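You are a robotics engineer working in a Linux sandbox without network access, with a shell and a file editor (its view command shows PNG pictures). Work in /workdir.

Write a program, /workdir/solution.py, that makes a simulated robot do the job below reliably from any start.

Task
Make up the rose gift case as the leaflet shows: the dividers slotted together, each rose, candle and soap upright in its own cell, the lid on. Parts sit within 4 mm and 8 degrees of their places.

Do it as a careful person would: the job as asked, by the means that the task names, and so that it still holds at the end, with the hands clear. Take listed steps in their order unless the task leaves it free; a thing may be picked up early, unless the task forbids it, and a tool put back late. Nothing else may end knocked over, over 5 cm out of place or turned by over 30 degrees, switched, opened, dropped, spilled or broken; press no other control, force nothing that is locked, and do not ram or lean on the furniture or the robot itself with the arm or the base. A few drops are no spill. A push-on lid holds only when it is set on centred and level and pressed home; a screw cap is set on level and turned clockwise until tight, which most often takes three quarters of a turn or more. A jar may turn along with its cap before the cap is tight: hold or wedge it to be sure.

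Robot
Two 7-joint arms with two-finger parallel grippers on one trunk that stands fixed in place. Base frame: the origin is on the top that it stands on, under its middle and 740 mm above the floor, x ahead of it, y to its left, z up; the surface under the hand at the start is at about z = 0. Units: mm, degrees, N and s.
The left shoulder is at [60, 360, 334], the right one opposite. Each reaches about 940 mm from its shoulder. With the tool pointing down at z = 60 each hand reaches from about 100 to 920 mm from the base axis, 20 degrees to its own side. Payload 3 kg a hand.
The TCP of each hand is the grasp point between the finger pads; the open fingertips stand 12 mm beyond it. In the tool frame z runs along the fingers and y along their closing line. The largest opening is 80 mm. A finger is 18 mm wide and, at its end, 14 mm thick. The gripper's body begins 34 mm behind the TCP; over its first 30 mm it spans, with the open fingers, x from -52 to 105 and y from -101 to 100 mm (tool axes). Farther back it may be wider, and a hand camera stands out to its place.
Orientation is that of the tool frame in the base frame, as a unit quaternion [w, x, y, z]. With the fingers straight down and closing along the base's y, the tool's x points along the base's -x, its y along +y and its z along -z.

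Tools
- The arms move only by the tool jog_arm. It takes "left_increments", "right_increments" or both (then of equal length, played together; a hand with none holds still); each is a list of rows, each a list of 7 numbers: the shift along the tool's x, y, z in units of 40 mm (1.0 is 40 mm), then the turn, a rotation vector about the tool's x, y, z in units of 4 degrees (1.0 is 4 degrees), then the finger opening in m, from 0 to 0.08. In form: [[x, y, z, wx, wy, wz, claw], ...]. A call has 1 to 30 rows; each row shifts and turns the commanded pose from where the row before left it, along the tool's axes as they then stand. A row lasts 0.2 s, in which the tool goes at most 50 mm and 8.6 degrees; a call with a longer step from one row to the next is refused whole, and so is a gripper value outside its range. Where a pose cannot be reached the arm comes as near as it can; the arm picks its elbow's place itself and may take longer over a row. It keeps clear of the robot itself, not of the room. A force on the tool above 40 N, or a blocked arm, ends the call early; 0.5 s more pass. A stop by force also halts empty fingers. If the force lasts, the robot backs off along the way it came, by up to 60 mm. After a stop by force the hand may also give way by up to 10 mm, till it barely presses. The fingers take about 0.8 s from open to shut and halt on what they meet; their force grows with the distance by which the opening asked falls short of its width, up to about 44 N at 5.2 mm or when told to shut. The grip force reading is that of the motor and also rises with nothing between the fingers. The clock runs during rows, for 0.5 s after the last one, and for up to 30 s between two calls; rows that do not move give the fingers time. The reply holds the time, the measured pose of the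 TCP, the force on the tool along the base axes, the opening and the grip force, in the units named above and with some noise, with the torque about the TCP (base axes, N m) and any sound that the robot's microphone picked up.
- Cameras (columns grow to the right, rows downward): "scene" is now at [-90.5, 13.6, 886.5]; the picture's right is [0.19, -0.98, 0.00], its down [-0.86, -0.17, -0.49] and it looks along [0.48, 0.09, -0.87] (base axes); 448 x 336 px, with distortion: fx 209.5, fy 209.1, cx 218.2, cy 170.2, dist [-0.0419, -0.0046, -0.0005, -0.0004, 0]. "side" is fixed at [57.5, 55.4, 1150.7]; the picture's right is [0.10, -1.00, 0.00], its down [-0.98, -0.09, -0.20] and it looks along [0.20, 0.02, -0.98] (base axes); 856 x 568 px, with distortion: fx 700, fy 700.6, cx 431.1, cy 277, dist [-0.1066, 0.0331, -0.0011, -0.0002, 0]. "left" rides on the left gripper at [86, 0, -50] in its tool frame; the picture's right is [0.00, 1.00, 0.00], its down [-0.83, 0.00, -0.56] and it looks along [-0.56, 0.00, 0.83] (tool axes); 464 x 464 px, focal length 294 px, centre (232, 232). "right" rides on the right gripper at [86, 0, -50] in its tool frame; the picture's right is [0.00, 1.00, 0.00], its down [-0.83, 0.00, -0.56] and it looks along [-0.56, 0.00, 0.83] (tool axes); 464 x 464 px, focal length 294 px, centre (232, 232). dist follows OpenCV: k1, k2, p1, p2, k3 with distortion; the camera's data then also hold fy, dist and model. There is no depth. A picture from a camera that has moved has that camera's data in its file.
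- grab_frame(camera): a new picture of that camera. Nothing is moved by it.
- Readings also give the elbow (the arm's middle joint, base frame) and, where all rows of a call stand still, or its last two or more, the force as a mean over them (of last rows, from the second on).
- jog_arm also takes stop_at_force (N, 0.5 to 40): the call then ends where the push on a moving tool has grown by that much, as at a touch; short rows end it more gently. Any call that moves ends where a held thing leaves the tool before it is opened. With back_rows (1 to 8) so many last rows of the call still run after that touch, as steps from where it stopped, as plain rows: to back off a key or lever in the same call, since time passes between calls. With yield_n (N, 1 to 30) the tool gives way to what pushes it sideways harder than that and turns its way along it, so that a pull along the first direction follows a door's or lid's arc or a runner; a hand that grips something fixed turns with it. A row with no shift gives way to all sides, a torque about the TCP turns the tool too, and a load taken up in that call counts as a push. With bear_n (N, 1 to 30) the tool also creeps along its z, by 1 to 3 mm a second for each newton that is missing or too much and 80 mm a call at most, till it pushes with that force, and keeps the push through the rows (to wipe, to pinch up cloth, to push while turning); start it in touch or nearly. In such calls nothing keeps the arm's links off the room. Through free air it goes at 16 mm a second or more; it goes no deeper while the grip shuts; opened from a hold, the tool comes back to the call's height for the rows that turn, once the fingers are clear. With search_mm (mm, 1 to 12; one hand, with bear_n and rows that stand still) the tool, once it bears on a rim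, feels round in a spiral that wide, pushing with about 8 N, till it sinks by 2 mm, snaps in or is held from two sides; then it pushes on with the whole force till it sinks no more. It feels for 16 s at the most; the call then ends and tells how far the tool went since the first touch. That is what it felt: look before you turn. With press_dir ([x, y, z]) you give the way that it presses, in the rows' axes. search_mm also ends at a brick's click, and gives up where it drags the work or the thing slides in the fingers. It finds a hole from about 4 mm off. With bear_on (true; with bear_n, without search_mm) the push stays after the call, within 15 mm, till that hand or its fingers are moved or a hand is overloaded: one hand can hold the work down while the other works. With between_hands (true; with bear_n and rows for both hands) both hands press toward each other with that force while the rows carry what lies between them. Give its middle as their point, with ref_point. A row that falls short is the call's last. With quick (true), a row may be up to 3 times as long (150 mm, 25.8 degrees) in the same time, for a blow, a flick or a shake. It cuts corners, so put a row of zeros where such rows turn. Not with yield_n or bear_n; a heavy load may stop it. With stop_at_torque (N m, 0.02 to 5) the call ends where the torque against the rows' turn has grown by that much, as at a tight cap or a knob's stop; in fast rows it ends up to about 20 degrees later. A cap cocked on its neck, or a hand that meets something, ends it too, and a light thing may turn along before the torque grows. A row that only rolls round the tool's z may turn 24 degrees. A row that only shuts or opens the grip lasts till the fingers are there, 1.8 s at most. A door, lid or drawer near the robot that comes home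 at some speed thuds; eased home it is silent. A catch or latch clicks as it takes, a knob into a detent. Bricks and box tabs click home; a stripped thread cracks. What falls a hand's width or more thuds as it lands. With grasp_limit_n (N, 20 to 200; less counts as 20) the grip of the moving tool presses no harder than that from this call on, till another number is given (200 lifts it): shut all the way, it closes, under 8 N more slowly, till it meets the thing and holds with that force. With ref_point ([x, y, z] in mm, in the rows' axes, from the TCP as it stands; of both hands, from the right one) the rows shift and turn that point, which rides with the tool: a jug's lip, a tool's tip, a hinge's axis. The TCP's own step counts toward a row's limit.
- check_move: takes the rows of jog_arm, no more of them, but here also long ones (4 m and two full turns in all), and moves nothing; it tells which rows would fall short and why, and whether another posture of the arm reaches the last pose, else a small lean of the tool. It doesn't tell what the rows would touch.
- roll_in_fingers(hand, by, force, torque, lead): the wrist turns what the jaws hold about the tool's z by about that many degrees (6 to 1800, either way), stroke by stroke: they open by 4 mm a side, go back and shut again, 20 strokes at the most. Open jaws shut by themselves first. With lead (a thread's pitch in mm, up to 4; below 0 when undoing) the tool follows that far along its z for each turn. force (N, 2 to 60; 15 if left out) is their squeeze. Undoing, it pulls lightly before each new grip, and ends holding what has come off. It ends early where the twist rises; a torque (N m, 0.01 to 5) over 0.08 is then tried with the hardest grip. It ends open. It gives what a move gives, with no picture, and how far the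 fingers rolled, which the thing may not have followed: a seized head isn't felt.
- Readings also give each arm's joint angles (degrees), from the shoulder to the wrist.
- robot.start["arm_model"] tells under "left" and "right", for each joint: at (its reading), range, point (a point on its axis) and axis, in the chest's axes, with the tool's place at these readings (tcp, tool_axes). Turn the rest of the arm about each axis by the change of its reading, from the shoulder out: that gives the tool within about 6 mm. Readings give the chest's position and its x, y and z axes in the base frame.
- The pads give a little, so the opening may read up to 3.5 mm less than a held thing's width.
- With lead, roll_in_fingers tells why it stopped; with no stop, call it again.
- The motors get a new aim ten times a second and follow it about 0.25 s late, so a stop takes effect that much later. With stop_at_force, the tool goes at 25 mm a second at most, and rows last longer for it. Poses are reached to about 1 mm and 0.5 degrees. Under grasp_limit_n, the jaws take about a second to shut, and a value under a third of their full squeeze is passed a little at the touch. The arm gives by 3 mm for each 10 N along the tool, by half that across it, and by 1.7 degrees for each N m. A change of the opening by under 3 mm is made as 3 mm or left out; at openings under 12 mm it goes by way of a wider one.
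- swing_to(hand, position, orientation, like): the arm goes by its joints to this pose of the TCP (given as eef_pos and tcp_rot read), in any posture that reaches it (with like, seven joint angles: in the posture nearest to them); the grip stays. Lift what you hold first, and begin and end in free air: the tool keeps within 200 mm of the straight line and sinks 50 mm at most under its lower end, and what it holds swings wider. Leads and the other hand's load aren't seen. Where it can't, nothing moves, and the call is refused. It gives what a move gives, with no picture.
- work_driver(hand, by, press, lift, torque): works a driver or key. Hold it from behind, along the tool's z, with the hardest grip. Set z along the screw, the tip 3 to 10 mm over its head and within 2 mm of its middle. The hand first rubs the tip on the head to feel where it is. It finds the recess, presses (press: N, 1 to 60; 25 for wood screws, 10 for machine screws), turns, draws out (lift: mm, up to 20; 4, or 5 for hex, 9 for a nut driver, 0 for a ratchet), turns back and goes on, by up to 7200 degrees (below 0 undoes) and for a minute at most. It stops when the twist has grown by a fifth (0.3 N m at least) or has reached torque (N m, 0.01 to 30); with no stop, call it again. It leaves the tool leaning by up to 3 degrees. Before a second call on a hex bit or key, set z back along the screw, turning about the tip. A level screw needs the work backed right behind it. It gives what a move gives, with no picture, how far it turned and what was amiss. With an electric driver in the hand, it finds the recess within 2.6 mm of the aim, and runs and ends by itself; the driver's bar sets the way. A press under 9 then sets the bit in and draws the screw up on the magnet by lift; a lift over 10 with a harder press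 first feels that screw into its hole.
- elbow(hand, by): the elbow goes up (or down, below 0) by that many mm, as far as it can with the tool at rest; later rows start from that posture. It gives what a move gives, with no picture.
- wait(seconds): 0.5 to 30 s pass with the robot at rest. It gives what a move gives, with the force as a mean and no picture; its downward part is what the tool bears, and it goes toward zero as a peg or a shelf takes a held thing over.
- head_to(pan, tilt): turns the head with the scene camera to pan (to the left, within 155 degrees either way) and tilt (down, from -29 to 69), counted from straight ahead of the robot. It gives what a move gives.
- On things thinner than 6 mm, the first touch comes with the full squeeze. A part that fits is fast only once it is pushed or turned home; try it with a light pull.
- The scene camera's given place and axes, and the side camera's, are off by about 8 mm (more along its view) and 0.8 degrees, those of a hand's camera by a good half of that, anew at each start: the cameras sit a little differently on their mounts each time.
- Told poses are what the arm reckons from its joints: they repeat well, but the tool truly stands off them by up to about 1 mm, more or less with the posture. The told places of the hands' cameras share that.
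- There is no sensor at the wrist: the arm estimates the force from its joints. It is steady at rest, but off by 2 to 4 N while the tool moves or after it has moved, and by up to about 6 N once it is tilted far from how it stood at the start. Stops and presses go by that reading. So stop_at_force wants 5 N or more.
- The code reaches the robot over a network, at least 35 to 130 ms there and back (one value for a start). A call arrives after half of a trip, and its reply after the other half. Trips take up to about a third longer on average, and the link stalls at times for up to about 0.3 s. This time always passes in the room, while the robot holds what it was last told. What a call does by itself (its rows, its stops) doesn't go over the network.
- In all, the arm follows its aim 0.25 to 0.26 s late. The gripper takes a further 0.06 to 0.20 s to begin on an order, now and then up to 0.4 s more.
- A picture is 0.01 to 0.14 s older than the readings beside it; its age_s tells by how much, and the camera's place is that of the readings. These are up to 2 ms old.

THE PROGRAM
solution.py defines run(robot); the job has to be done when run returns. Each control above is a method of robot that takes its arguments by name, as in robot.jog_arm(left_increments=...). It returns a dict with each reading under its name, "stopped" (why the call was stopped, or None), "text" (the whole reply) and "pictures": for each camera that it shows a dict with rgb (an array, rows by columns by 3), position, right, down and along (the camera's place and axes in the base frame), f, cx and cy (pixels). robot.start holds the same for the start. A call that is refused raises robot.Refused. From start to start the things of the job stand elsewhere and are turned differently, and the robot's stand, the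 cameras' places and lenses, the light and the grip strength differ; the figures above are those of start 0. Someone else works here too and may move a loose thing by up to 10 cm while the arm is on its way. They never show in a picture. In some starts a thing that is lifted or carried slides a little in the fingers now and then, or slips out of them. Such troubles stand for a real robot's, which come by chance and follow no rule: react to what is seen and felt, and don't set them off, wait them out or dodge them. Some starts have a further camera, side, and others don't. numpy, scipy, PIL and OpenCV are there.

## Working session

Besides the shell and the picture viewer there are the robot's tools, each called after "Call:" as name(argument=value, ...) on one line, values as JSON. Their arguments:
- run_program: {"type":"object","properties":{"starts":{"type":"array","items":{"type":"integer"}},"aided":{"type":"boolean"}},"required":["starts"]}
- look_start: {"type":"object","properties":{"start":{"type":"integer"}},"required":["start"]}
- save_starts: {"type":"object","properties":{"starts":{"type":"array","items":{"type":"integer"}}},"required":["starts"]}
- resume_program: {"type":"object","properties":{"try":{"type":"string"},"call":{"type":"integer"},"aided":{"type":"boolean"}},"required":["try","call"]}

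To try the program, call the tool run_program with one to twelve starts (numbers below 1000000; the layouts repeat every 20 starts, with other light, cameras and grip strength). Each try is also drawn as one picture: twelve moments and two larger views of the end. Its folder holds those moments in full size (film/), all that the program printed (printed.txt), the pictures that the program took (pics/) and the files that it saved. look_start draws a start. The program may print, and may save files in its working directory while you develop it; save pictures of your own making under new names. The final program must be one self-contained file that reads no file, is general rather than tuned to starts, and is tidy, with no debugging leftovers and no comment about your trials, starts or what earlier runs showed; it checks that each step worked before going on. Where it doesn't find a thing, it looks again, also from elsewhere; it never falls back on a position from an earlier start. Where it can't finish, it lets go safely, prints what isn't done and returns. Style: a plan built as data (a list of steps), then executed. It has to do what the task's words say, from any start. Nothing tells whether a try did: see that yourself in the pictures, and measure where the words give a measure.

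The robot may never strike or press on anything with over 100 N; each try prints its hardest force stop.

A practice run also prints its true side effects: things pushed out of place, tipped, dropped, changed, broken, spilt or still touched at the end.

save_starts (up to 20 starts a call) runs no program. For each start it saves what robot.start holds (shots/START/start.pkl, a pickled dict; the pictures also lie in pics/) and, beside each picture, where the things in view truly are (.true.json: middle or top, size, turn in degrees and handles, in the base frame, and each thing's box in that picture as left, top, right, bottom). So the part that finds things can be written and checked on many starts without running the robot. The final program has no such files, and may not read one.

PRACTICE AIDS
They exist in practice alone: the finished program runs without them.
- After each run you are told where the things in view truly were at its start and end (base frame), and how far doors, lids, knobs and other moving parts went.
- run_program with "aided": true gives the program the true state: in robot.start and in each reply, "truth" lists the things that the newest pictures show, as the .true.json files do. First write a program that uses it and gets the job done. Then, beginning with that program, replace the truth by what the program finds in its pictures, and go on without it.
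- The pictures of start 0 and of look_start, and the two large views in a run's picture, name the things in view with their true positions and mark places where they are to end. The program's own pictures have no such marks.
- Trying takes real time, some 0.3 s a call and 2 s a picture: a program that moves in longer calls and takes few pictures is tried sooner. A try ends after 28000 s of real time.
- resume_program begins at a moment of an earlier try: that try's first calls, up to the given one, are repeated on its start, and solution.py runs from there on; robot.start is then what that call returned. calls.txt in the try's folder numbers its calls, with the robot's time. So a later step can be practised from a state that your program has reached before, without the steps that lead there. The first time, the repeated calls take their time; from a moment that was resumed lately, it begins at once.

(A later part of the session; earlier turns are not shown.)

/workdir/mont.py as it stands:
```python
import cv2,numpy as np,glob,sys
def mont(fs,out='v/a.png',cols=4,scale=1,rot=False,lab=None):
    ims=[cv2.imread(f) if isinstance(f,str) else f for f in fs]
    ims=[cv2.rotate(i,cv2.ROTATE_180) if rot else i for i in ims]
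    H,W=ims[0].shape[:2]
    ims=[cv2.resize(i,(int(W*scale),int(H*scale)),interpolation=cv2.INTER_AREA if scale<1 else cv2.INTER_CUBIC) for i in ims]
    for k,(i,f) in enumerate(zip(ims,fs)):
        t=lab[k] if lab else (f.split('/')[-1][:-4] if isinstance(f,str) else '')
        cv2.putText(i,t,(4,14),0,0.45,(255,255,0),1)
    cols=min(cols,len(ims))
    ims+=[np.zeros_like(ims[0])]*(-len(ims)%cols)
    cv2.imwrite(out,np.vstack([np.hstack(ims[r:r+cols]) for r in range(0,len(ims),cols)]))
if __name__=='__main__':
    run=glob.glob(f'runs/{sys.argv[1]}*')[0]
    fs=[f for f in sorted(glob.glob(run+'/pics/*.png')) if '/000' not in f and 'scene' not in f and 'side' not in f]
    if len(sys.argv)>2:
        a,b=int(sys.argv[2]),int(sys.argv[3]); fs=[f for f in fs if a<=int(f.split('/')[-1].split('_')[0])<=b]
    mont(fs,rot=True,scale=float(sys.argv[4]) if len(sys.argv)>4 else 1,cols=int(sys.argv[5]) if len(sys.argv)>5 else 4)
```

```bash
cd /workdir && cat src/d_vision.py
```

```text
# ---------------------------------------------------------------- pictures

TINTS = {  # 100 log(red / green) and 100 log(blue / green), which shade does not change
    'wood': (17, -27), 'mat': (21, -16), 'wax': (4, -14), 'white': (0, -2), 'slate': (-3, 10),
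    'purple': (23, 43), 'red': (70, 10), 'green': (-30, -45), 'gold': (25, -60)}
BODY_TINTS = {'red rose': ('red',), 'white rose': ('white', 'wax'), 'candle': ('wax', 'white'), 'soap': ('purple',)}
FOOT_TINTS = {'red rose': ('green',), 'white rose': ('green',), 'candle': ('gold',), 'soap': ()}


def blurred(picture):
    return cv2.GaussianBlur(picture['rgb'].astype(np.float32), (0, 0), 0.7)


def tint_of(rgb):
    return 100 * np.log((rgb[..., ::2] + 4) / (rgb[..., 1:2] + 4))


def sample(image, pixels):
    """The values of an image at some pixels, 0 outside it."""
    grid = np.ascontiguousarray(pixels, np.float32)
    grid = grid.reshape(len(grid), -1, 2)
    return cv2.remap(image, grid, None, cv2.INTER_LINEAR).reshape(pixels.shape[:-1] + image.shape[2:])


class View:
    """A picture from the camera on a hand."""

    def __init__(self, picture, arm):
        self.arm, self.tool, self.width = arm, arm.tool, arm.width
        self.told = pose(picture['position'], np.array([picture[axis] for axis in ('right', 'down', 'along')]).T)
        self.focal, self.centre = picture['f'], np.array([picture['cx'], picture['cy']]) - 0.5
        self.rgb = blurred(picture)
        self.blue = self.rgb[..., 2].copy()
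        self.gold = 30 * (np.sqrt(self.rgb[..., 1] + 4) - np.sqrt(self.blue + 4))
        self.tint = tint_of(self.rgb)
        self.refresh()

    def refresh(self):
        """Applies what is known of the camera's true place and colour cast."""
        self.camera = self.told @ small_pose(self.arm.lens)
        self.eye = self.camera[:3, 3]
        gaps = norm(self.tint[..., None, :] - np.float32(self.arm.cast + np.array(list(TINTS.values()))))
        self.labels = gaps.argmin(-1).astype(np.uint8)
        fingers = self.covered([carry(self.tool, box_corners([box])) for box in finger_boxes(self.width)], 8)
        self.free = 1 - fingers

    def align(self, seen, true):
        """Shifts the camera so that what it shows at one pose comes to lie at another."""
        self.camera = true @ inverse(seen) @ self.camera
        self.eye = self.camera[:3, 3]

    def pixels(self, points):
        """Pixels of points that are given in the camera's frame."""
        return self.centre + self.focal * points[..., :2] / np.maximum(points[..., 2:], 1.0)

    def project(self, points):
        return self.pixels(carry(inverse(self.camera), points))

    def covered(self, solids, margin):
        """The pixels that some convex solids, given by their points, cover."""
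        mask = np.zeros(self.blue.shape, np.uint8)
        for solid in solids:
            hull = cv2.convexHull(self.project(solid).clip(-4000, 4000).astype(np.int32))
            cv2.fillConvexPoly(mask, hull, 1)
            cv2.polylines(mask, [hull], True, 1, 2 * margin + 1)
        return mask.astype(np.float32)

    def clear_of(self, solids):
        """The pixels that show neither the fingers nor some solids."""
        return self.free * (1 - self.covered(solids, 2))

    def mask(self, *tints):
        return np.float32([name in tints for name in TINTS])[self.labels]

    def shows(self, points):
        return sample(self.free, self.project(np.atleast_2d(points))) > 0.99


def colour_cast(views):
    """How far a camera shifts the tints, judged by the table top."""
    tints, cast = np.vstack([view.tint[::4, ::4].reshape(-1, 2) for view in views]), np.zeros(2)
    for _ in range(6):
        offsets = np.vstack([tints - TINTS['wood'], tints - TINTS['mat']])
        cast = np.median(offsets[norm(offsets - cast) < 6], axis=0)
    return cast


class Chart:
    """A grid over the table, onto which pictures are laid."""

    def __init__(self, step, low=(90.0, -800.0), high=(720.0, 800.0)):
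        self.step = step
        self.places = np.stack(np.meshgrid(*(np.arange(a, b, step) for a, b in zip(low, high)), indexing='ij'), -1)

    def lay(self, views, image_of, z, hidden=()):
        """The mean of some images over a level plane, and where any of them shows it past some solids."""
        points = np.dstack([self.places, np.full(self.places.shape[:2], z)])
        total, count = np.zeros((2,) + points.shape[:2], np.float32)
        for view in views:
            pixels = view.project(points)
            weight = sample(view.clear_of(hidden), pixels)
            total += weight * sample(image_of(view), pixels)
            count += weight
        return total / np.maximum(count, 1e-3), np.minimum(count, 1)

    def mean_over(self, layer, points):
        """For each place, the mean of a layer over some points laid out around that place."""
        cells = np.round(points[:, :2] / self.step).astype(int)
        reach = np.abs(cells).max(0)
        kernel = np.zeros(2 * reach + 1, np.float32)
        np.add.at(kernel, tuple((cells + reach).T), 1 / len(points))
        return cv2.filter2D(layer, -1, kernel, borderType=cv2.BORDER_CONSTANT)

    def best_places(self, rate, yaws, count=1, apart=25.0):
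        """The level frames that rate highest, with their ratings; `rate` gives a layer for each rotation."""
        ratings = np.array([rate(turn(2, yaw)) for yaw in yaws])
        best, found = ratings.max(0), []
        for _ in range(count):
            cell = np.unravel_index(best.argmax(), best.shape)
            found.append((best[cell], pose([*self.places[cell], 0], turn(2, yaws[ratings[:, *cell].argmax()]))))
            best[norm(self.places - self.places[cell]) < apart] = -np.inf
        return found


# ---------------------------------------------------------------- fitting parts with straight edges

def make_marks(points, along, outward, ridge=0.0):
    """Points on an edge of a part, each with the edge's direction and the way to its darker side.

    With a width as `ridge` they lie on a bright line instead."""
    points = np.atleast_2d(points)
    return np.c_[points, np.tile([*along, *outward, ridge], (len(points), 1))]


def rectangle_marks(half, z, sign=1, ridge=0.0):
    ends = corners(half, z)
    return np.vstack([make_marks(line_points(a, b, 4)[2:-2], unit(b - a), sign * np.cross(unit(b - a), UP), ridge)
                      for a, b in zip(np.roll(ends, 1, axis=0), ends)])


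def match_marks(view, image, free, seen, marks, reach):
    """Searches an image across each mark; `seen` is the part's pose in the camera's frame.

    Returns which marks are in sight, which of them were found, where, and their normals."""
    points, along, outward, ridge = np.split(marks, [3, 6, 9], axis=1)
    local = carry(seen, points)
    pixels = view.pixels(local)
    normals = unit(view.pixels(carry(seen, points + 0.5 * along)) - pixels)[:, ::-1] * [1, -1]
    normals[np.sum((view.pixels(carry(seen, points + 0.5 * outward)) - pixels) * normals, 1) < 0] *= -1
    offsets = np.arange(-reach, reach + 0.1, 0.25)

    def profile(shift):
        return sample(image, pixels[:, None] + (offsets + shift)[..., None] * normals[:, None])

    half = np.maximum(ridge * view.focal / np.maximum(local[:, 2:], 30) / 2, 1.0)
    crest = (profile(1 - half) + profile(half - 1) - profile(-1 - half) - profile(half + 1)) / 2
    strength = np.where(ridge > 0, crest, profile(-1.0) - profile(1.0))
    best = strength.argmax(1)
    middle = np.clip(best, 1, len(offsets) - 2)
    before, peak, after = (strength[np.arange(len(best)), middle + k] for k in (-1, 0, 1))
    shifts = offsets[middle] + 0.125 * (before - after) / np.minimum(before - 2 * peak + after, -1e-6)
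    shown = (local[:, 2] > 20) & (sample(free, pixels + np.array([-4, 4])[:, None, None] * normals).min(0) > 0.99)
    return shown, shown & (best == middle) & (peak > 6), pixels + shifts[:, None] * normals, normals


@dataclass
class Fit:
    values: np.ndarray
    shown: np.ndarray  # for each view and mark, whether the mark is in sight
    met: np.ndarray  # and whether it lies on an edge

    def shares(self):
        return self.met.sum(1) / np.maximum(self.shown.sum(1), 1)


def fit_marks(views, channel, marks, seen, spread, reaches, hidden=()):
    """Fits some values, which start at 0 and may be off by `spread`, so that marks lie on the edges seen.

    `seen(values, view)` is the part's pose in that view's camera frame."""
    values, spread = np.zeros(len(spread)), np.array(spread, float)
    frees = [view.clear_of(hidden) for view in views]

    def errors(x):
        return [np.sum((view.pixels(carry(seen(x, view), marks[:, :3])) - pixels) * normals, 1)
                for view, (_, _, pixels, normals) in zip(views, matches)]

    for reach in reaches:
        matches = [match_marks(view, getattr(view, channel), free, seen(values, view), marks, reach)
                   for view, free in zip(views, frees)]
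        used = np.concatenate([match[1] for match in matches])
        for _ in range(4):
            error = np.concatenate(errors(values))
            slopes = np.array([np.concatenate(errors(values + 0.01 * axis)) - error
                               for axis in np.eye(len(values))]) / 0.01
            weighted = slopes * used / (1 + (error / (0.25 * reach + 0.2)) ** 2)
            values = values - np.linalg.solve(weighted @ slopes.T + np.diag(spread ** -2.0),
                                              weighted @ error + values * spread ** -2.0)
    return Fit(values, np.array([match[0] for match in matches]),
               np.array([match[1] for match in matches]) & (np.abs(errors(values)) < 1.5))


def level_change(values):
    """A pose from a shift in x and y and a turn about z."""
    return pose([values[0], values[1], 0], turn(2, values[2]))


CASE_MARKS = np.vstack([rectangle_marks(CASE_RIM, CASE_TOP), rectangle_marks(CASE_INSIDE, CASE_TOP, -1)])
LID_MARKS = np.vstack([rectangle_marks(LID_FRAME, z, ridge=2.5) for z in (3.2, LID_TOP - 1.8)])


def spot_case(views):
    """Where the case about is, by its white rim."""
    chart = Chart(3.0)
    blue, _ = chart.lay(views, lambda view: view.blue / (cv2.blur(view.blue, (41, 41)) + 10), CASE_TOP)
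    inside, rim, outside = (ring_points(np.add(CASE_INSIDE, grown), 0, 2) for grown in (-9, 3.5, 13))

    def rate(rot):
        return 3 * chart.mean_over(blue, rim @ rot.T) - chart.mean_over(blue, np.vstack([inside, outside, outside])
                                                                         @ rot.T) * 3

    return chart.best_places(rate, np.arange(0, 180, 3))[0][1]


def both_ways(frame):
    """A frame and the same turned by a quarter, as a rough look may mistake a box's length for its width."""
    return [frame, frame @ pose(rot=turn(2, 90))]


def fit_level(views, marks, frame, spread, reaches, hidden=()):
    """Shifts and turns a part in its own plane until its marks lie on the edges seen."""
    fit = fit_marks(views, 'blue', marks, lambda x, view: inverse(view.camera) @ frame @ level_change(x),
                    spread, reaches, hidden)
    return frame @ level_change(fit.values), fit


def fit_free(views, channel, marks, frame, spread, reaches, hidden=()):
    """As `fit_level`, but in all six ways that a part can move."""
    fit = fit_marks(views, channel, marks, lambda x, view: inverse(view.camera) @ frame @ small_pose(x),
                    spread, reaches, hidden)
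    return frame @ small_pose(fit.values), fit


def best_fit(results):
    """Of some results that each end in a fit, the one with the most marks met."""
    return max(results, key=lambda result: result[-1].met.sum())


def fit_lens(views, frame):
    """Fits the case's place together with the error of the camera's mounting."""
    lens = views[0].arm.lens

    def seen(x, view):
        return inverse(view.told @ small_pose(lens + x[3:])) @ frame @ level_change(x)

    fit = fit_marks(views, 'blue', CASE_MARKS, seen, [20, 20, 10, 6, 6, 10, 1, 1, 1], (14, 10, 7, 5, 3, 2, 2))
    return frame @ level_change(fit.values), lens + fit.values[3:], fit


def spot_leaflet(views):
    """Where the leaflet's foot is, by its edge against the table."""
    chart = Chart(4.0, high=(760.0, 800.0))
    paper, seen = chart.lay(views, lambda view: view.mask('white', 'wax', 'slate'), 0)
    paper = (paper - 0.5) * seen
    sheet = sheet_points((12, LEAFLET_HALF - 4), 0, 4)
    beside = np.vstack([sheet_points((12, 10), 0, 4) + (16, side * (LEAFLET_HALF + 22), 0) for side in (1, -1)])

    def rate(rot):
        return (chart.mean_over(paper, (sheet + (14, 0, 0)) @ rot.T) - 0.2 * chart.mean_over(paper, beside @ rot.T)
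                - chart.mean_over(paper, (sheet * (0.5, 1, 1) - (8, 0, 0)) @ rot.T))

    return chart.best_places(rate, np.arange(-20, 21, 2))[0]


def spot_lid(views, z):
    """Where the lid about is, by its gold frame and knob, if it stands at that height."""
    chart = Chart(3.0)
    ridges, _ = chart.lay(views, lambda view: cv2.blur(view.gold, (3, 3)) - cv2.blur(view.gold, (15, 15)), z + LID_TOP)
    gold, _ = chart.lay(views, lambda view: view.mask('gold'), z + KNOB_TOP - 5)
    knob = chart.mean_over(gold, sheet_points((6, 6), 0, 3))
    frame = ring_points(LID_FRAME, 0, 2)
    rating, place = chart.best_places(lambda rot: chart.mean_over(ridges.clip(-10, 20), frame @ rot.T) / 15 + knob,
                                      np.arange(0, 180, 3))[0]
    return rating, shifted(place, z * UP)


def edge_marks(half):
    """The marks along a divider's top edge, up to some distance from its middle."""
    return make_marks(line_points((-half, 0, DIVIDER_HEIGHT), (half, 0, DIVIDER_HEIGHT), 2),
                      (1, 0, 0), (0, 1, 0), DIVIDER_THICKNESS)


def spot_edges(views, z, hidden):
    """The rough frames of what may be dividers that stand at a height, by their bright top edges."""
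    def ridges(view):
        crests = cv2.morphologyEx(np.log(view.blue + 10), cv2.MORPH_TOPHAT, np.ones((9, 9), np.uint8))
        return cv2.blur(np.minimum(crests, 0.5) * view.clear_of(hidden), (3, 3))

    chart, line = Chart(3.0, high=(600.0, 800.0)), line_points((-84, 0, 0), (84, 0, 0), 1)
    layer, _ = chart.lay(views, ridges, z + DIVIDER_HEIGHT)
    places = chart.best_places(lambda rot: chart.mean_over(layer, line @ rot.T), np.arange(0, 180, 3), count=12)
    return [shifted(frame, z * UP) for rating, frame in places if rating > 0.12]


def measure_divider(views, frame):
    """The divider whose top edge runs near a frame's x axis, if two pictures show all of it; else None."""
    frame, marks, lit = fit_level(views, edge_marks(60), frame, [0.1, 10, 5], (7, 4))[0], edge_marks(140), []
    for view in views:
        own, fit = fit_level([view], edge_marks(60), frame, [0.1, 3, 1], (4, 2))
        if fit.met.mean() > 0.7:
            fit = fit_level([view], marks, own, [0.1, 0.3, 0.1], (2,))[1]
            lit.append(fit.met[0] - 0.5 * fit.shown[0])
    if len(lit) < 2:
        return None
    rating, kind, middle = max((np.mean(lit, 0)[np.abs(marks[:, 0] - middle) < half].sum(), kind, middle)
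                               for kind, half in DIVIDERS.items() for middle in np.arange(-49.5, 50))
    return Thing(kind, frame @ pose((middle, 0, 0))) if 0.33 < rating / DIVIDERS[kind] else None


def near_end_shift(view, kind, frame, reach):
    """How far a divider that is seen edge on lies shifted along its length, or None if its end doesn't show."""
    eye = carry(inverse(frame), view.eye)
    end = np.sign(eye[0])
    outline_points = DIVIDER_END + (DIVIDERS[kind], 0)
    along, up = outline_points[np.argmax((outline_points[:, 0] - end * eye[0]) / (eye[2] - outline_points[:, 1]))]
    shifts, window = np.arange(-reach, reach, 0.2), 8
    points = np.array([[(end * (along + shift), across, up) for shift in shifts] for across in (0, -3, 3)])
    pixels = view.project(carry(frame, points))
    middle, left, right = np.log(sample(view.rgb[..., 0], pixels) + 10)
    crest = np.where(sample(view.free, pixels).min(0) > 0.99, np.clip(middle - (left + right) / 2, 0, 0.4), np.nan)
    drops = np.nan_to_num(np.convolve(crest, np.repeat([-1, 1], window) / window, 'valid'))
    return end * (shifts[drops.argmax() + window] - 0.1) if drops.max() > 0.12 else None


# ---------------------------------------------------------------- fitting round parts

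def spread_directions(count):
    heights = 1 - (np.arange(count) + 0.5) * 2 / count
    return turn(2, np.arange(count) * 137.508)[:, :, 0] * np.sqrt(1 - heights ** 2)[:, None] + heights[:, None] * UP


AXES = np.vstack([UP, spread_directions(900)])
STANDING_FIRST = 0.08 * (AXES[:, 2] < 1) + 0.15 * (AXES[:, 2] < -0.2)


def standing_along(axis, middle):
    """The frame of a round part with that axis and that middle."""
    rot = Rotation.align_vectors([axis], [UP])[0].as_matrix()
    return pose(middle - WAIST * axis, rot)


def outline(view, kind, middle, hidden=()):
    """Planes through the camera that touch a round part near a place: rows of a normal and an offset."""
    sight = middle - view.eye
    across = standing_along(unit(sight), middle)[:3, :2].T
    rays, radii = turn(2, np.arange(0, 360, 6))[:, :2, 0], np.arange(0, 42, 0.4)
    pixels = view.project(middle + radii[:, None] * (rays @ across)[:, None])
    own = BODY_TINTS[kind] + FOOT_TINTS[kind]
    inside = sample(view.mask(*own), pixels)
    banded = sample(view.mask(*FOOT_TINTS[kind]), pixels)
    last = np.cumsum((inside + 2.5 * banded)[:, :-12] - 0.5, 1).argmax(1)
    others = view.mask(*{'red', 'purple', 'green'} - set(own))
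    clear = sample(view.clear_of(hidden) * (1 - others), pixels) > 0.7
    each = np.arange(len(rays))
    good = (last > 15) & (last < len(radii) - 14) & clear[each, last] & clear[each, last + 7]
    good &= inside[each, last + 7] < 0.5
    extents = np.where(good, (radii[last] + 0.2) * (rays @ rays.T), -np.inf)
    farthest = extents.argmax(1)
    sure = (good & np.roll(good, 1) & np.roll(good, -1))[farthest] & (np.sum(rays * rays[farthest], 1) > 0.75)
    normals = unit(rays[sure] @ across * norm(sight) - extents.max(1)[sure, None] * unit(sight))
    return np.c_[normals, normals @ view.eye]


def overhang(kind, cosines, above=0.0):
    """How far a round part, above some height, reaches from its middle at these cosines to its axis."""
    heights, radii = PROFILES[kind].T
    cosines = np.clip(cosines, -1, 1)[..., None]
    return ((np.maximum(heights, above) - WAIST) * cosines + radii * np.sqrt(1 - cosines ** 2)).max(-1)


def body_share(views, kind, frame):
    """How much of a round part's outline, as far as it is in sight, is filled with its body's tint."""
    areas = [view.covered([Thing(kind, frame).points()], 0) * view.free for view in views]
    filled = sum((area * view.mask(*BODY_TINTS[kind])).sum() for area, view in zip(areas, views))
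    return filled / max(np.sum(areas), 1)


def side_share(views, kind, frame, z):
    """How much of a round part's side shows its body's tint at a height, or 0.5 if none of it is in sight."""
    shares = [0.5]
    normals = circle_points(1, 0, 24) @ frame[:3, :3].T
    points = carry(frame, z * UP) + normals * np.interp(z, *PROFILES[kind].T)
    for view in views:
        facing = view.shows(points) & (np.sum(unit(view.eye - points) * normals, 1) > 0.35)
        shares += list(sample(view.mask(*BODY_TINTS[kind]), view.project(points))[facing])
    return np.mean(shares)


def fit_round(views, kind, middle, axes=AXES, bias=STANDING_FIRST, hidden=(), ground=(0.0, MAT_TOP)):
    """The frame of a round part near a place, and its misfit in mm.

    `bias` counts against each of the axes; `ground` is the range of heights on which the part may rest."""
    frame, misfit = None, np.inf
    for _ in range(2):
        planes = np.vstack([outline(view, kind, middle, hidden) for view in views])
        count = len(planes)
        if count < 20:
            return None, np.inf
        planes = np.vstack([planes] + [(0, 0, -1, -ground[0])] * 6)
        normals, room = planes[:, :3], planes[:, 3] - planes[:, :3] @ middle
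        most = overhang(kind, axes @ normals.T)
        least = overhang(kind, axes @ normals.T, above=9.0 * bool(FOOT_TINTS[kind]))  # a foot in shade is missed
        least[:, count:] = most[:, count:]
        most[:, count:] += ground[1] - ground[0]
        likeliest = np.where(np.arange(len(planes)) < count, most - 0.2 * (most - least), np.nan)
        shifts = np.zeros((len(axes), 3))
        for step in range(7):
            spans = room - shifts @ normals.T
            errors = spans - np.clip(spans, least, most)
            errors += 0.35 * np.nan_to_num(spans - errors - likeliest)
            weights = 1 / (1 + errors ** 2 * (step > 0))
            weighted = weights[..., None] * normals
            shifts += np.linalg.solve(weighted.transpose(0, 2, 1) @ normals + 0.02 * np.eye(3),
                                      np.einsum('anj,an->aj', weighted, errors)[..., None])[..., 0]
        costs = bias - np.log(weights).mean(1)
        rated = []
        for k in distinct(axes, costs):
            frame = standing_along(axes[k], middle + shifts[k])
            banded = side_share(views, kind, frame, 8) - side_share(views, kind, frame, 28)
            rated.append((costs[k] + 0.3 * banded * bool(FOOT_TINTS[kind]), k))
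        best = min(rated)[1]
        middle = middle + shifts[best]
        frame, misfit = standing_along(axes[best], middle), np.percentile(np.abs(errors[best]), 75)
    return frame, misfit


def distinct(axes, costs, count=4):
    """The cheapest axes that lie well apart."""
    costs, found = costs.copy(), []
    while len(found) < count and np.isfinite(costs).any():
        found.append(costs.argmin())
        costs[axes @ axes[found[-1]] > 0.8] = np.inf
    return found


def spot_rounds(views, kind, hidden, room):
    """The rough middles of the round parts of about a kind's tint that some views show past some solids."""
    chart = Chart(3.0, (90.0, room[0, 1] + 30), room[1, :2] - 30)
    disc = np.vstack([circle_points(radius, 0, 12) for radius in (3, 7, 11, 14)])
    layer, _ = chart.lay(views, lambda view: view.mask(*BODY_TINTS[kind], *FOOT_TINTS[kind]), WAIST + 10, hidden)
    rating = chart.mean_over(layer, disc) - 0.7 * chart.mean_over(layer, circle_points(36, 0, 40))
    return [frame[:3, 3] + (WAIST + 6) * UP
            for value, frame in chart.best_places(lambda _: rating, [0], count=7, apart=32) if value > 0.4]


def pale_kind(views, middle, hidden):
    """Whether a pale part is a candle, smooth with a gold band, or the white rose, creased with a green foot."""
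    creases, foot = [0.0], 0.0
    for view in views:
        near = view.covered([middle + 30 * spread_directions(60)], 0) * view.clear_of(hidden) > 0
        light = np.log(view.blue + 10)
        pale = cv2.erode(view.mask('white', 'wax'), np.ones((5, 5), np.uint8)) > 0
        creases += list(np.abs(light - cv2.GaussianBlur(light, (0, 0), 1.5))[near & pale])
        foot += (view.mask('green') - view.mask('gold'))[near].sum() / max(near.sum(), 1) / len(views)
    return 'white rose' if np.median(creases) + 0.2 * foot > 0.02 else 'candle'
```

```bash
cd /workdir && cat src/e_scene.py; cat src/z_dev.py; cat dev.py
```

```text
# ---------------------------------------------------------------- what is known of the table

FEET = [np.vstack([circle_points(radius, z, 12) for z in (0, 330)]) + (x, y, 0)
        for x, y, radius in ((35, 360, 110), (35, -360, 110), (0, 0, 70))]


class Scene:
    """The things on the table as they were last seen, and the looks that keep them up to date."""

    def __init__(self):
        self.things = []
        self.room = np.array([(-400.0, -640.0, 0.0), (690.0, 640.0, 2000.0)])
        self.chart = Chart(5.0)
        self.mat = np.zeros(self.chart.places.shape[:2], np.float32)
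        self.wood = self.mat.copy()

    def all(self, *kinds):
        return [thing for thing in self.things if thing.kind in kinds]

    def one(self, kind):
        return next(iter(self.all(kind)), None)

    def loose(self, *kinds):
        return [thing for thing in self.all(*kinds) if thing.step is None]

    def put(self, kind, frame):
        """Notes where the only thing of a kind is; what stands in the case goes along with it."""
        thing = self.one(kind)
        if thing is None:
            self.things.append(Thing(kind, frame))
            return
        if frame[:3, 0] @ thing.frame[:3, 0] < 0:
            frame = frame @ pose(rot=turn(2, 180))
        for each in [other for other in self.things if kind == 'case' and self.in_case(other)]:
            each.frame = frame @ inverse(thing.frame) @ each.frame
        thing.frame = frame

    def in_case(self, thing):
        case = self.one('case')
        return thing is not case and (np.abs(carry(inverse(case.frame), thing.middle())[:2]) < CASE_INSIDE).all()

    def clutter(self, *without):
        """Everything but some things; while the table is unknown, all the room that things may take up."""
        points = [thing.points() for thing in self.things if thing not in without]
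        points.append(np.insert(self.chart.places[::2, ::2][self.mat[::2, ::2] > 0.5], 2, MAT_TOP, axis=1))
        if not self.one('leaflet'):
            points += [surface_points('leaflet') + (480, y, 0) for y in (-200, 200)]
        if not self.one('case') or not self.wood.any():
            points.append(sheet_points((220, 700), KNOB_TOP + MAT_TOP, 25) + (400, 0, 0))
        return Clutter(np.vstack(points), self.room)

    def solids(self, *kinds):
        return [solid for thing in self.all(*kinds) for solid in thing.solids()]

    def screens(self, kind):
        """The solids that may hide a round part or be mistaken for it; the case's floor can shine like a pale one."""
        if 'white' in BODY_TINTS[kind]:
            return [self.one('case').points()] + self.solids('lid', 'leaflet') + FEET
        return self.solids('case', 'leaflet') + [thing.points() for thing in self.all(*DIVIDERS) if thing.step]

    def ground_at(self, point):
        if self.in_case(Thing('spot', pose(point))):
            return CASE_FLOOR
        cell = np.round((point[:2] - self.chart.places[0, 0]) / self.chart.step).astype(int)
        return MAT_TOP * (self.mat[*np.clip(cell, 0, np.array(self.mat.shape) - 1)] > 0.5)

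    def free_places(self, thing):
        """Level poses for a thing with room around them, the nearest first."""
        chart, points = self.chart, np.vstack([other.points() for other in self.things if other is not thing] + FEET)
        gaps = cKDTree(points[points[:, 2] < 120, :2]).query(chart.places, distance_upper_bound=100)[0]
        if thing.kind == 'lid':
            rot = turn(2, yaw_of(thing.frame))
            foot = sheet_points(LID_SIDES, 0, 5) @ rot.T
            free = chart.mean_over(np.float32(gaps > 38), foot) > 0.9999
            free &= chart.mean_over(np.float32(np.abs(chart.places[..., 1]) < self.room[1, 1] - 60), foot) > 0.9999
        else:
            rot, foot = np.eye(3), sheet_points((26, 26), 0, 4)
            bare = np.float32(self.wood > 0.5) * (1 - self.mat)
            free = (gaps > 50) & (np.maximum(chart.mean_over(self.mat, foot), chart.mean_over(bare, foot)) > 0.97)
        spots = chart.places[::5, ::5][free[::5, ::5] & (chart.places[::5, ::5, 0] < self.room[1, 0] - 160)]
        spots = spots[np.argsort(norm(spots - thing.middle()[:2]))]
        return [pose((*spot, self.ground_at(np.append(spot, 0))), rot) for spot in spots]

    # ---- looks

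    def views_of(self, arm, target, offsets, swerves=repeat(0)):
        """Pictures of a place from some offsets, as far as the arm gets there."""
        clutter = self.clutter()
        views = [arm.go_look(np.add(target, offset), target, clutter, swerve)
                 for offset, swerve in zip(offsets, swerves)]
        return [view for view in views if view]

    def pair_over(self, arm, target, height, apart, yaw=None):
        """Two pictures of a place from above, some way apart across a direction."""
        views, outward = [], turn(2, bearing(np.subtract(target, arm.chain.shoulder)) if yaw is None else yaw)
        offsets = [outward @ (x * apart, y * apart, height) for x, y in ((0, -0.5), (0, 0.5), (0.7, 0), (-0.7, 0))]
        offsets[:2] = sorted(offsets[:2], key=lambda offset: norm(target + offset - arm.tool[:3, 3]))
        while offsets and len(views) < 2:
            views += self.views_of(arm, target, [offsets.pop(0)])
        if len(views) < 2:
            raise Trouble(f'the {arm.name} hand cannot look at {np.round(target)}')
        return views

    def survey(self, arm, height=440):
        """Pictures of an arm's half of the table."""
        return [view for y in (450, 240, 30) for view in self.views_of(arm, (350, arm.side * y, 0), [(30, 0, height)])]

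    def calibrate(self, arm, survey):
        """Finds the case, and by it how the camera truly sits on the hand."""
        arm.cast = colour_cast(survey)
        rough = spot_case(survey)
        for height in (400, 480, 440):
            views = self.views_of(arm, rough[:3, 3] + CASE_TOP * UP,
                                  [(20, 0, 330), (30, 0, 200), (-10, -75, 215), (-75, 0, 165), (-10, 75, 215)],
                                  [0, 0, 90, 0, -90])
            frame, lens, fit = best_fit([fit_lens(views, guess) for guess in both_ways(spot_case(views[:2]))])
            if len(views) > 2 and fit.shares().min() > 0.65:
                arm.lens = lens
                self.put('case', frame)
                for view in survey:
                    view.refresh()
                return
            rough = spot_case(self.survey(arm, height)[1:])
        raise Trouble('the case is not to be seen')

    def track_case(self, views, hidden=()):
        """Updates the case's place by some pictures; returns whether they show it about where it was."""
        hidden = list(hidden) + self.solids(*PROFILES)
        frame, fit = fit_level(views, CASE_MARKS, self.one('case').frame, [20, 20, 10], (8, 4, 2, 2), hidden)
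        along = np.abs(CASE_MARKS[:, 3]) > 0.5
        seen = fit.shares().min() > 0.55 and min(fit.met[:, along].sum(), fit.met[:, ~along].sum()) >= 10
        LOG('case', seen, fit.values, fit.shares(), fit.met[:, along].sum(), fit.met[:, ~along].sum())
        if seen:
            self.put('case', frame)
        return seen

    def find_case(self, arm, hidden=lambda view: []):
        """Looks for the case from above, where it was and farther off."""
        for height in (280, 430):
            views = self.pair_over(arm, self.one('case').frame[:3, 3], height, 110)
            frame, fit = best_fit([fit_level(views, CASE_MARKS, guess, [20, 20, 10], (12, 8, 4, 2, 2))
                                   for guess in both_ways(spot_case(views))])
            if fit.shares().min() > 0.55 and fit.met.sum() > 200:
                self.put('case', frame)
                return
        raise Trouble('the case is not to be seen')

    def inspect(self, arm, spot, height):
        """Two pictures of a spot in the case, each aligned by the case's rim."""
        for _ in range(2):
            case = self.one('case').frame
            views = self.pair_over(arm, carry(case, spot), height, 130, yaw_of(case) + 45)
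            if self.track_case(views):
                case = self.one('case').frame
                for view in views:
                    view.align(fit_free([view], 'blue', CASE_MARKS, case, [2, 2, 1, 0.3, 0.3, 0.5], (3, 2),
                                        self.solids(*PROFILES))[0], case)
                return views
            self.find_case(arm)
        raise Trouble('the case does not stay in sight')

    # ---- what pictures tell

    def note_ground(self, views):
        """Notes where the mats are and where the table top is bare."""
        mat, seen = self.chart.lay(views, lambda view: cv2.medianBlur(view.mask('mat'), 5), MAT_TOP)
        wood, _ = self.chart.lay(views, lambda view: cv2.medianBlur(view.mask('wood'), 5), 0)
        mat = cv2.morphologyEx(np.float32(mat > 0.5), cv2.MORPH_OPEN, np.ones((3, 3), np.uint8))
        mat = cv2.morphologyEx(mat, cv2.MORPH_CLOSE, np.ones((13, 13), np.uint8))
        self.mat, self.wood = np.where(seen > 0.5, mat, self.mat), np.where(seen > 0.5, wood, self.wood)

    def note_room(self):
        """Lets the arms go as far sideways as the table was seen to reach."""
        wide = np.flatnonzero((self.wood > 0.7).sum(0) > 12)
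        ends = self.chart.places[0, wide[[0, -1]], 1]
        self.room[:, 1] = min(ends[0] + 10, self.room[0, 1]), max(ends[1] - 10, self.room[1, 1])

    def note_leaflet(self, views):
        rating, frame = spot_leaflet(views)
        if rating > 0.6:
            self.put('leaflet', frame)

    def update(self, views):
        """Notes the loose things that some pictures show; returns them."""
        return self.note_lid(views) + self.note_dividers(views) + self.note_rounds(views)

    def note_lid(self, views):
        rating, rough = spot_lid(views, MAT_TOP)
        if rating < 1 or not all(view.shows(rough[:3, 3])[0] for view in views[:2]):
            return []
        frame, fit = best_fit([fit_free(views, 'gold', LID_MARKS, guess, [10, 10, 4, 4, 4, 10], (10, 7, 4, 3, 2))
                               for guess in both_ways(rough)])
        LOG('lid', rating, frame[:3, 3], fit.met.sum(), fit.shown.sum())
        if fit.met.sum() < max(0.5 * fit.shown.sum(), 150):
            return []
        self.put('lid', frame)
        return self.all('lid')

    def note_dividers(self, views):
        if sum(thing.step is not None for thing in self.all(*DIVIDERS)) == 4:
            return []
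        found = []
        for rough in spot_edges(views, MAT_TOP, [self.one('case').points()] + self.solids('lid', 'leaflet')):
            if all((np.abs(carry(inverse(other.frame), rough[:3, 3])[:2]) > (150, 15)).any() for other in found):
                found += filter(None, [measure_divider(views, rough)])
        for thing in self.loose(*DIVIDERS):
            fit = fit_level(views, edge_marks(80), thing.frame, [0.1, 3, 1], (4, 2))[1]
            if fit.shown.mean() > 0.8 and fit.met.sum() < 0.3 * fit.shown.sum():
                self.things.remove(thing)
        return self.replace(found, DIVIDERS)

    def note_rounds(self, views):
        for thing in self.loose(*PROFILES):
            in_sight = [view for view in views if view.shows(thing.points()).all()]
            if in_sight and body_share(in_sight, thing.kind, thing.frame) < 0.15:
                self.things.remove(thing)
        found = []
        for tint in ('red rose', 'soap', 'white rose'):
            hidden = self.screens(tint)
            for middle in spot_rounds(views, tint, hidden, self.room):
                kind = pale_kind(views, middle, hidden) if tint == 'white rose' else tint
                known = [thing for thing in self.all(*PROFILES) if norm((thing.middle() - middle)[:2]) < 22]
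                in_sight = [view for view in views if view.shows(middle)[0]]
                if any(thing.step for thing in known) or len(in_sight) < 1 + bool(known):
                    continue
                frame, misfit = fit_round(in_sight, kind, middle, hidden=hidden)
                if misfit < 2.5 and body_share(in_sight, kind, frame) > 0.25:
                    found.append(Thing(kind, self.at_rest(frame)))
        return self.replace(found, PROFILES)

    def replace(self, found, kinds):
        """Notes some loose things in place of those of some kinds that were thought to be there."""
        for thing in found:
            for other in self.loose(*kinds):
                if norm(other.middle() - thing.middle()) < 25:
                    self.things.remove(other)
            self.things.append(thing)
        return [thing for thing in found if thing in self.things]

    def at_rest(self, frame):
        """A round part's frame, set straight on the ground if it nearly is."""
        if tilt_of(frame) > 11:
            return frame
        middle = carry(frame, (WAIST + 5) * UP)
        return pose([*middle[:2], self.ground_at(middle)])


import pickle, time, traceback
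np.set_printoptions(linewidth=250, suppress=True, precision=1)
_LOG = open('log.txt', 'w'); _DATA = []; _STATE = dict(n=0, truth=None, t=0, call=0)
def LOG(*a):
    print(*[round(float(x), 2) if isinstance(x, (float, np.floating)) else x for x in a], file=_LOG, flush=True)
def SNAP(arm, tag):
    _STATE['tag'] = tag; arm.look()
class Spy:
    def __init__(s, r): s._r = r; s.start = r.start; s.Refused = r.Refused
    def __getattr__(s, n):
        f = getattr(s._r, n)
        def g(**k):
            _STATE['call'] += 1
            try: o = f(**k)
            except Exception as e:
                LOG('  ##', n, 'REFUSED', e); raise
            h = k.get('hand') or ('left' if 'left_increments' in k else 'right')
            if o.get('truth'): _STATE['truth'] = o['truth']
            if n == 'check_move':
                if 'short' in o['text']: LOG('  ##', n, o['text'][:150])
            elif n not in ('grab_frame', 'wait'):
                LOG('  ##', _STATE['call'], n[:5], h[0], o['time_s'], np.array(o[h + '_eef_pos']), np.round(o[h + '_joint angles']).astype(int), len(k.get(h + '_increments', [])), 'F', np.array(o[h + '_force']), 'w', o[h + '_width'], o['stopped'] or '', o['text'][o['text'].find('sound'):][:60] if 'sound' in o['text'] else '')
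            return o
        return g
_look = Arm.look
def look(self):
    _STATE['truth'] = None
    v = _look(self); tag = _STATE.pop('tag', None) or '/'.join(f.name for f in traceback.extract_stack()[-6:-1] if f.name not in ('run', 'views_of', 'go_look', '<listcomp>'))
    job = _STATE['job']; v.number = len(_DATA)
    _DATA.append(dict(tag=tag, hand=self.name, pic=v.picture, tool=v.tool, width=v.width, lens=self.lens.copy(), cast=self.cast.copy(), truth=_STATE['truth'],
                      things=[(t.kind, t.frame.copy()) for t in job.scene.things], held=job.held and (job.held[0].kind, job.held[1].copy())))
    LOG('  pic', v.number, tag)
    return v
Arm.look = look
_vinit = View.__init__
def vinit(self, picture, arm): self.picture = picture; _vinit(self, picture, arm)
View.__init__ = vinit
_jinit = Job.__init__
def jinit(self, robot): _STATE['job'] = self; _jinit(self, robot)
Job.__init__ = jinit
_run = run
def run(robot):
    t0 = time.process_time()
    try: _run(Spy(robot))
    except BaseException:
        LOG(traceback.format_exc()); print(traceback.format_exc()[-600:])
    finally:
        LOG('cpu', time.process_time() - t0)
        for d in _DATA:
            p = dict(d['pic']); p['rgb'] = cv2.imencode('.png', np.asarray(p['rgb']))[1]; d['pic'] = p
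        pickle.dump(dict(data=_DATA, start={k: v for k, v in robot.start.items() if k != 'pictures'}), open('data.pkl', 'wb'))
import pickle,glob,time,sys
for f in("a_geom","b_motion","c_parts","d_vision","e_scene"): exec(open(f'src/{f}.py').read())
from mont import mont
np.set_printoptions(linewidth=200,suppress=True,precision=2)
def LOG(*a): pass
class FA:
    def __init__(s): s.lens=np.zeros(6);s.cast=np.zeros(2)
def load(r):
    D=pickle.load(open(r,'rb'));A={'left':FA(),'right':FA()};V={'left':[],'right':[]}
    for d in D['data']:
        a=A[d['hand']];a.tool=d['tool'];a.width=d['width'];v=View(d['pic'],a);v.tag=d['tag'];v.raw=d['pic']['rgb'];V[d['hand']].append(v)
    T={}
    for t in D['truth']: T.setdefault(t['name'],[]).append(t)
    return A,V,T
def tagged(V,*t): return [v for v in V if v.tag in t]
RUNS=sorted(glob.glob('runs/00[56]*/data.pkl'))
def dots(im,v,P,c=(0,255,0),k=1):
    for p in (v.project(P)+.5)*k-.5:
        if abs(p).max()<3000: cv2.circle(im,tuple((p*8).round().astype(int)),4,c,-1,shift=3)
def bgr(v,k=1): return cv2.resize(v.raw[...,::-1],None,fx=k,fy=k,interpolation=cv2.INTER_CUBIC)
def loadcal(r):
    cal=pickle.load(open('v/cal.pkl','rb'));A,V,T=load(r)
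    for h in A:
        A[h].cast,A[h].lens,c=cal[r,h]
        for v in V[h]: v.refresh()
    return A,V,T,c
def crop(v,P,mm,size=300,pts=None):
    c=v.project(np.array(P,float));z=norm(v.eye-P);k=size/(mm*294/z)
    M=np.array([[k,0,size/2-k*c[0]],[0,k,size/2-k*c[1]]]);im=cv2.warpAffine(v.raw[...,::-1],M,(size,size),flags=cv2.INTER_CUBIC)
    if pts is not None:
        for p in (v.project(pts)-c)*k+size/2: cv2.circle(im,tuple((p*8).round().astype(int)),5,(0,255,0),-1,shift=3)
    return im
PAL=np.array([(90,160,210),(60,70,110),(160,255,255),(255,255,255),(200,150,130),(255,60,170),(0,0,255),(0,160,0),(0,140,255)],'u1')
def labcrop(v,P,mm,size=300,pts=None):
    raw=v.raw;v.raw=PAL[v.labels][...,::-1].copy();v.raw[v.free<.5]//=2;im=crop(v,P,mm,size,pts);v.raw=raw;return im
def rep(run):
    D=pickle.load(open(glob.glob(f'runs/{run}/data.pkl')[0],'rb'))
    class L(list):
        def __getitem__(s,k):
            if isinstance(k,slice): return [s[i] for i in range(*k.indices(len(s)))]
            d=list.__getitem__(s,k)
            if 'v' not in d:
                a=FA();a.tool=d['tool'];a.width=d['width'];a.name=d['hand']
                last=[e for e in D['data'] if e['hand']==d['hand']][-1];a.lens=last['lens'];a.cast=last['cast']
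                p=dict(d['pic']);p['rgb']=cv2.imdecode(p['rgb'],1);v=View(p,a);v.raw=p['rgb'];v.tag=d['tag'];v.truth=d['truth'] or [];v.things=[Thing(*t) for t in d['things']];v.held=d['held'];v.n=k;d['v']=v
            return d['v']
    return L(D['data'])
def solids(v,*k): return [t.points() for t in v.things if t.kind in k]
```

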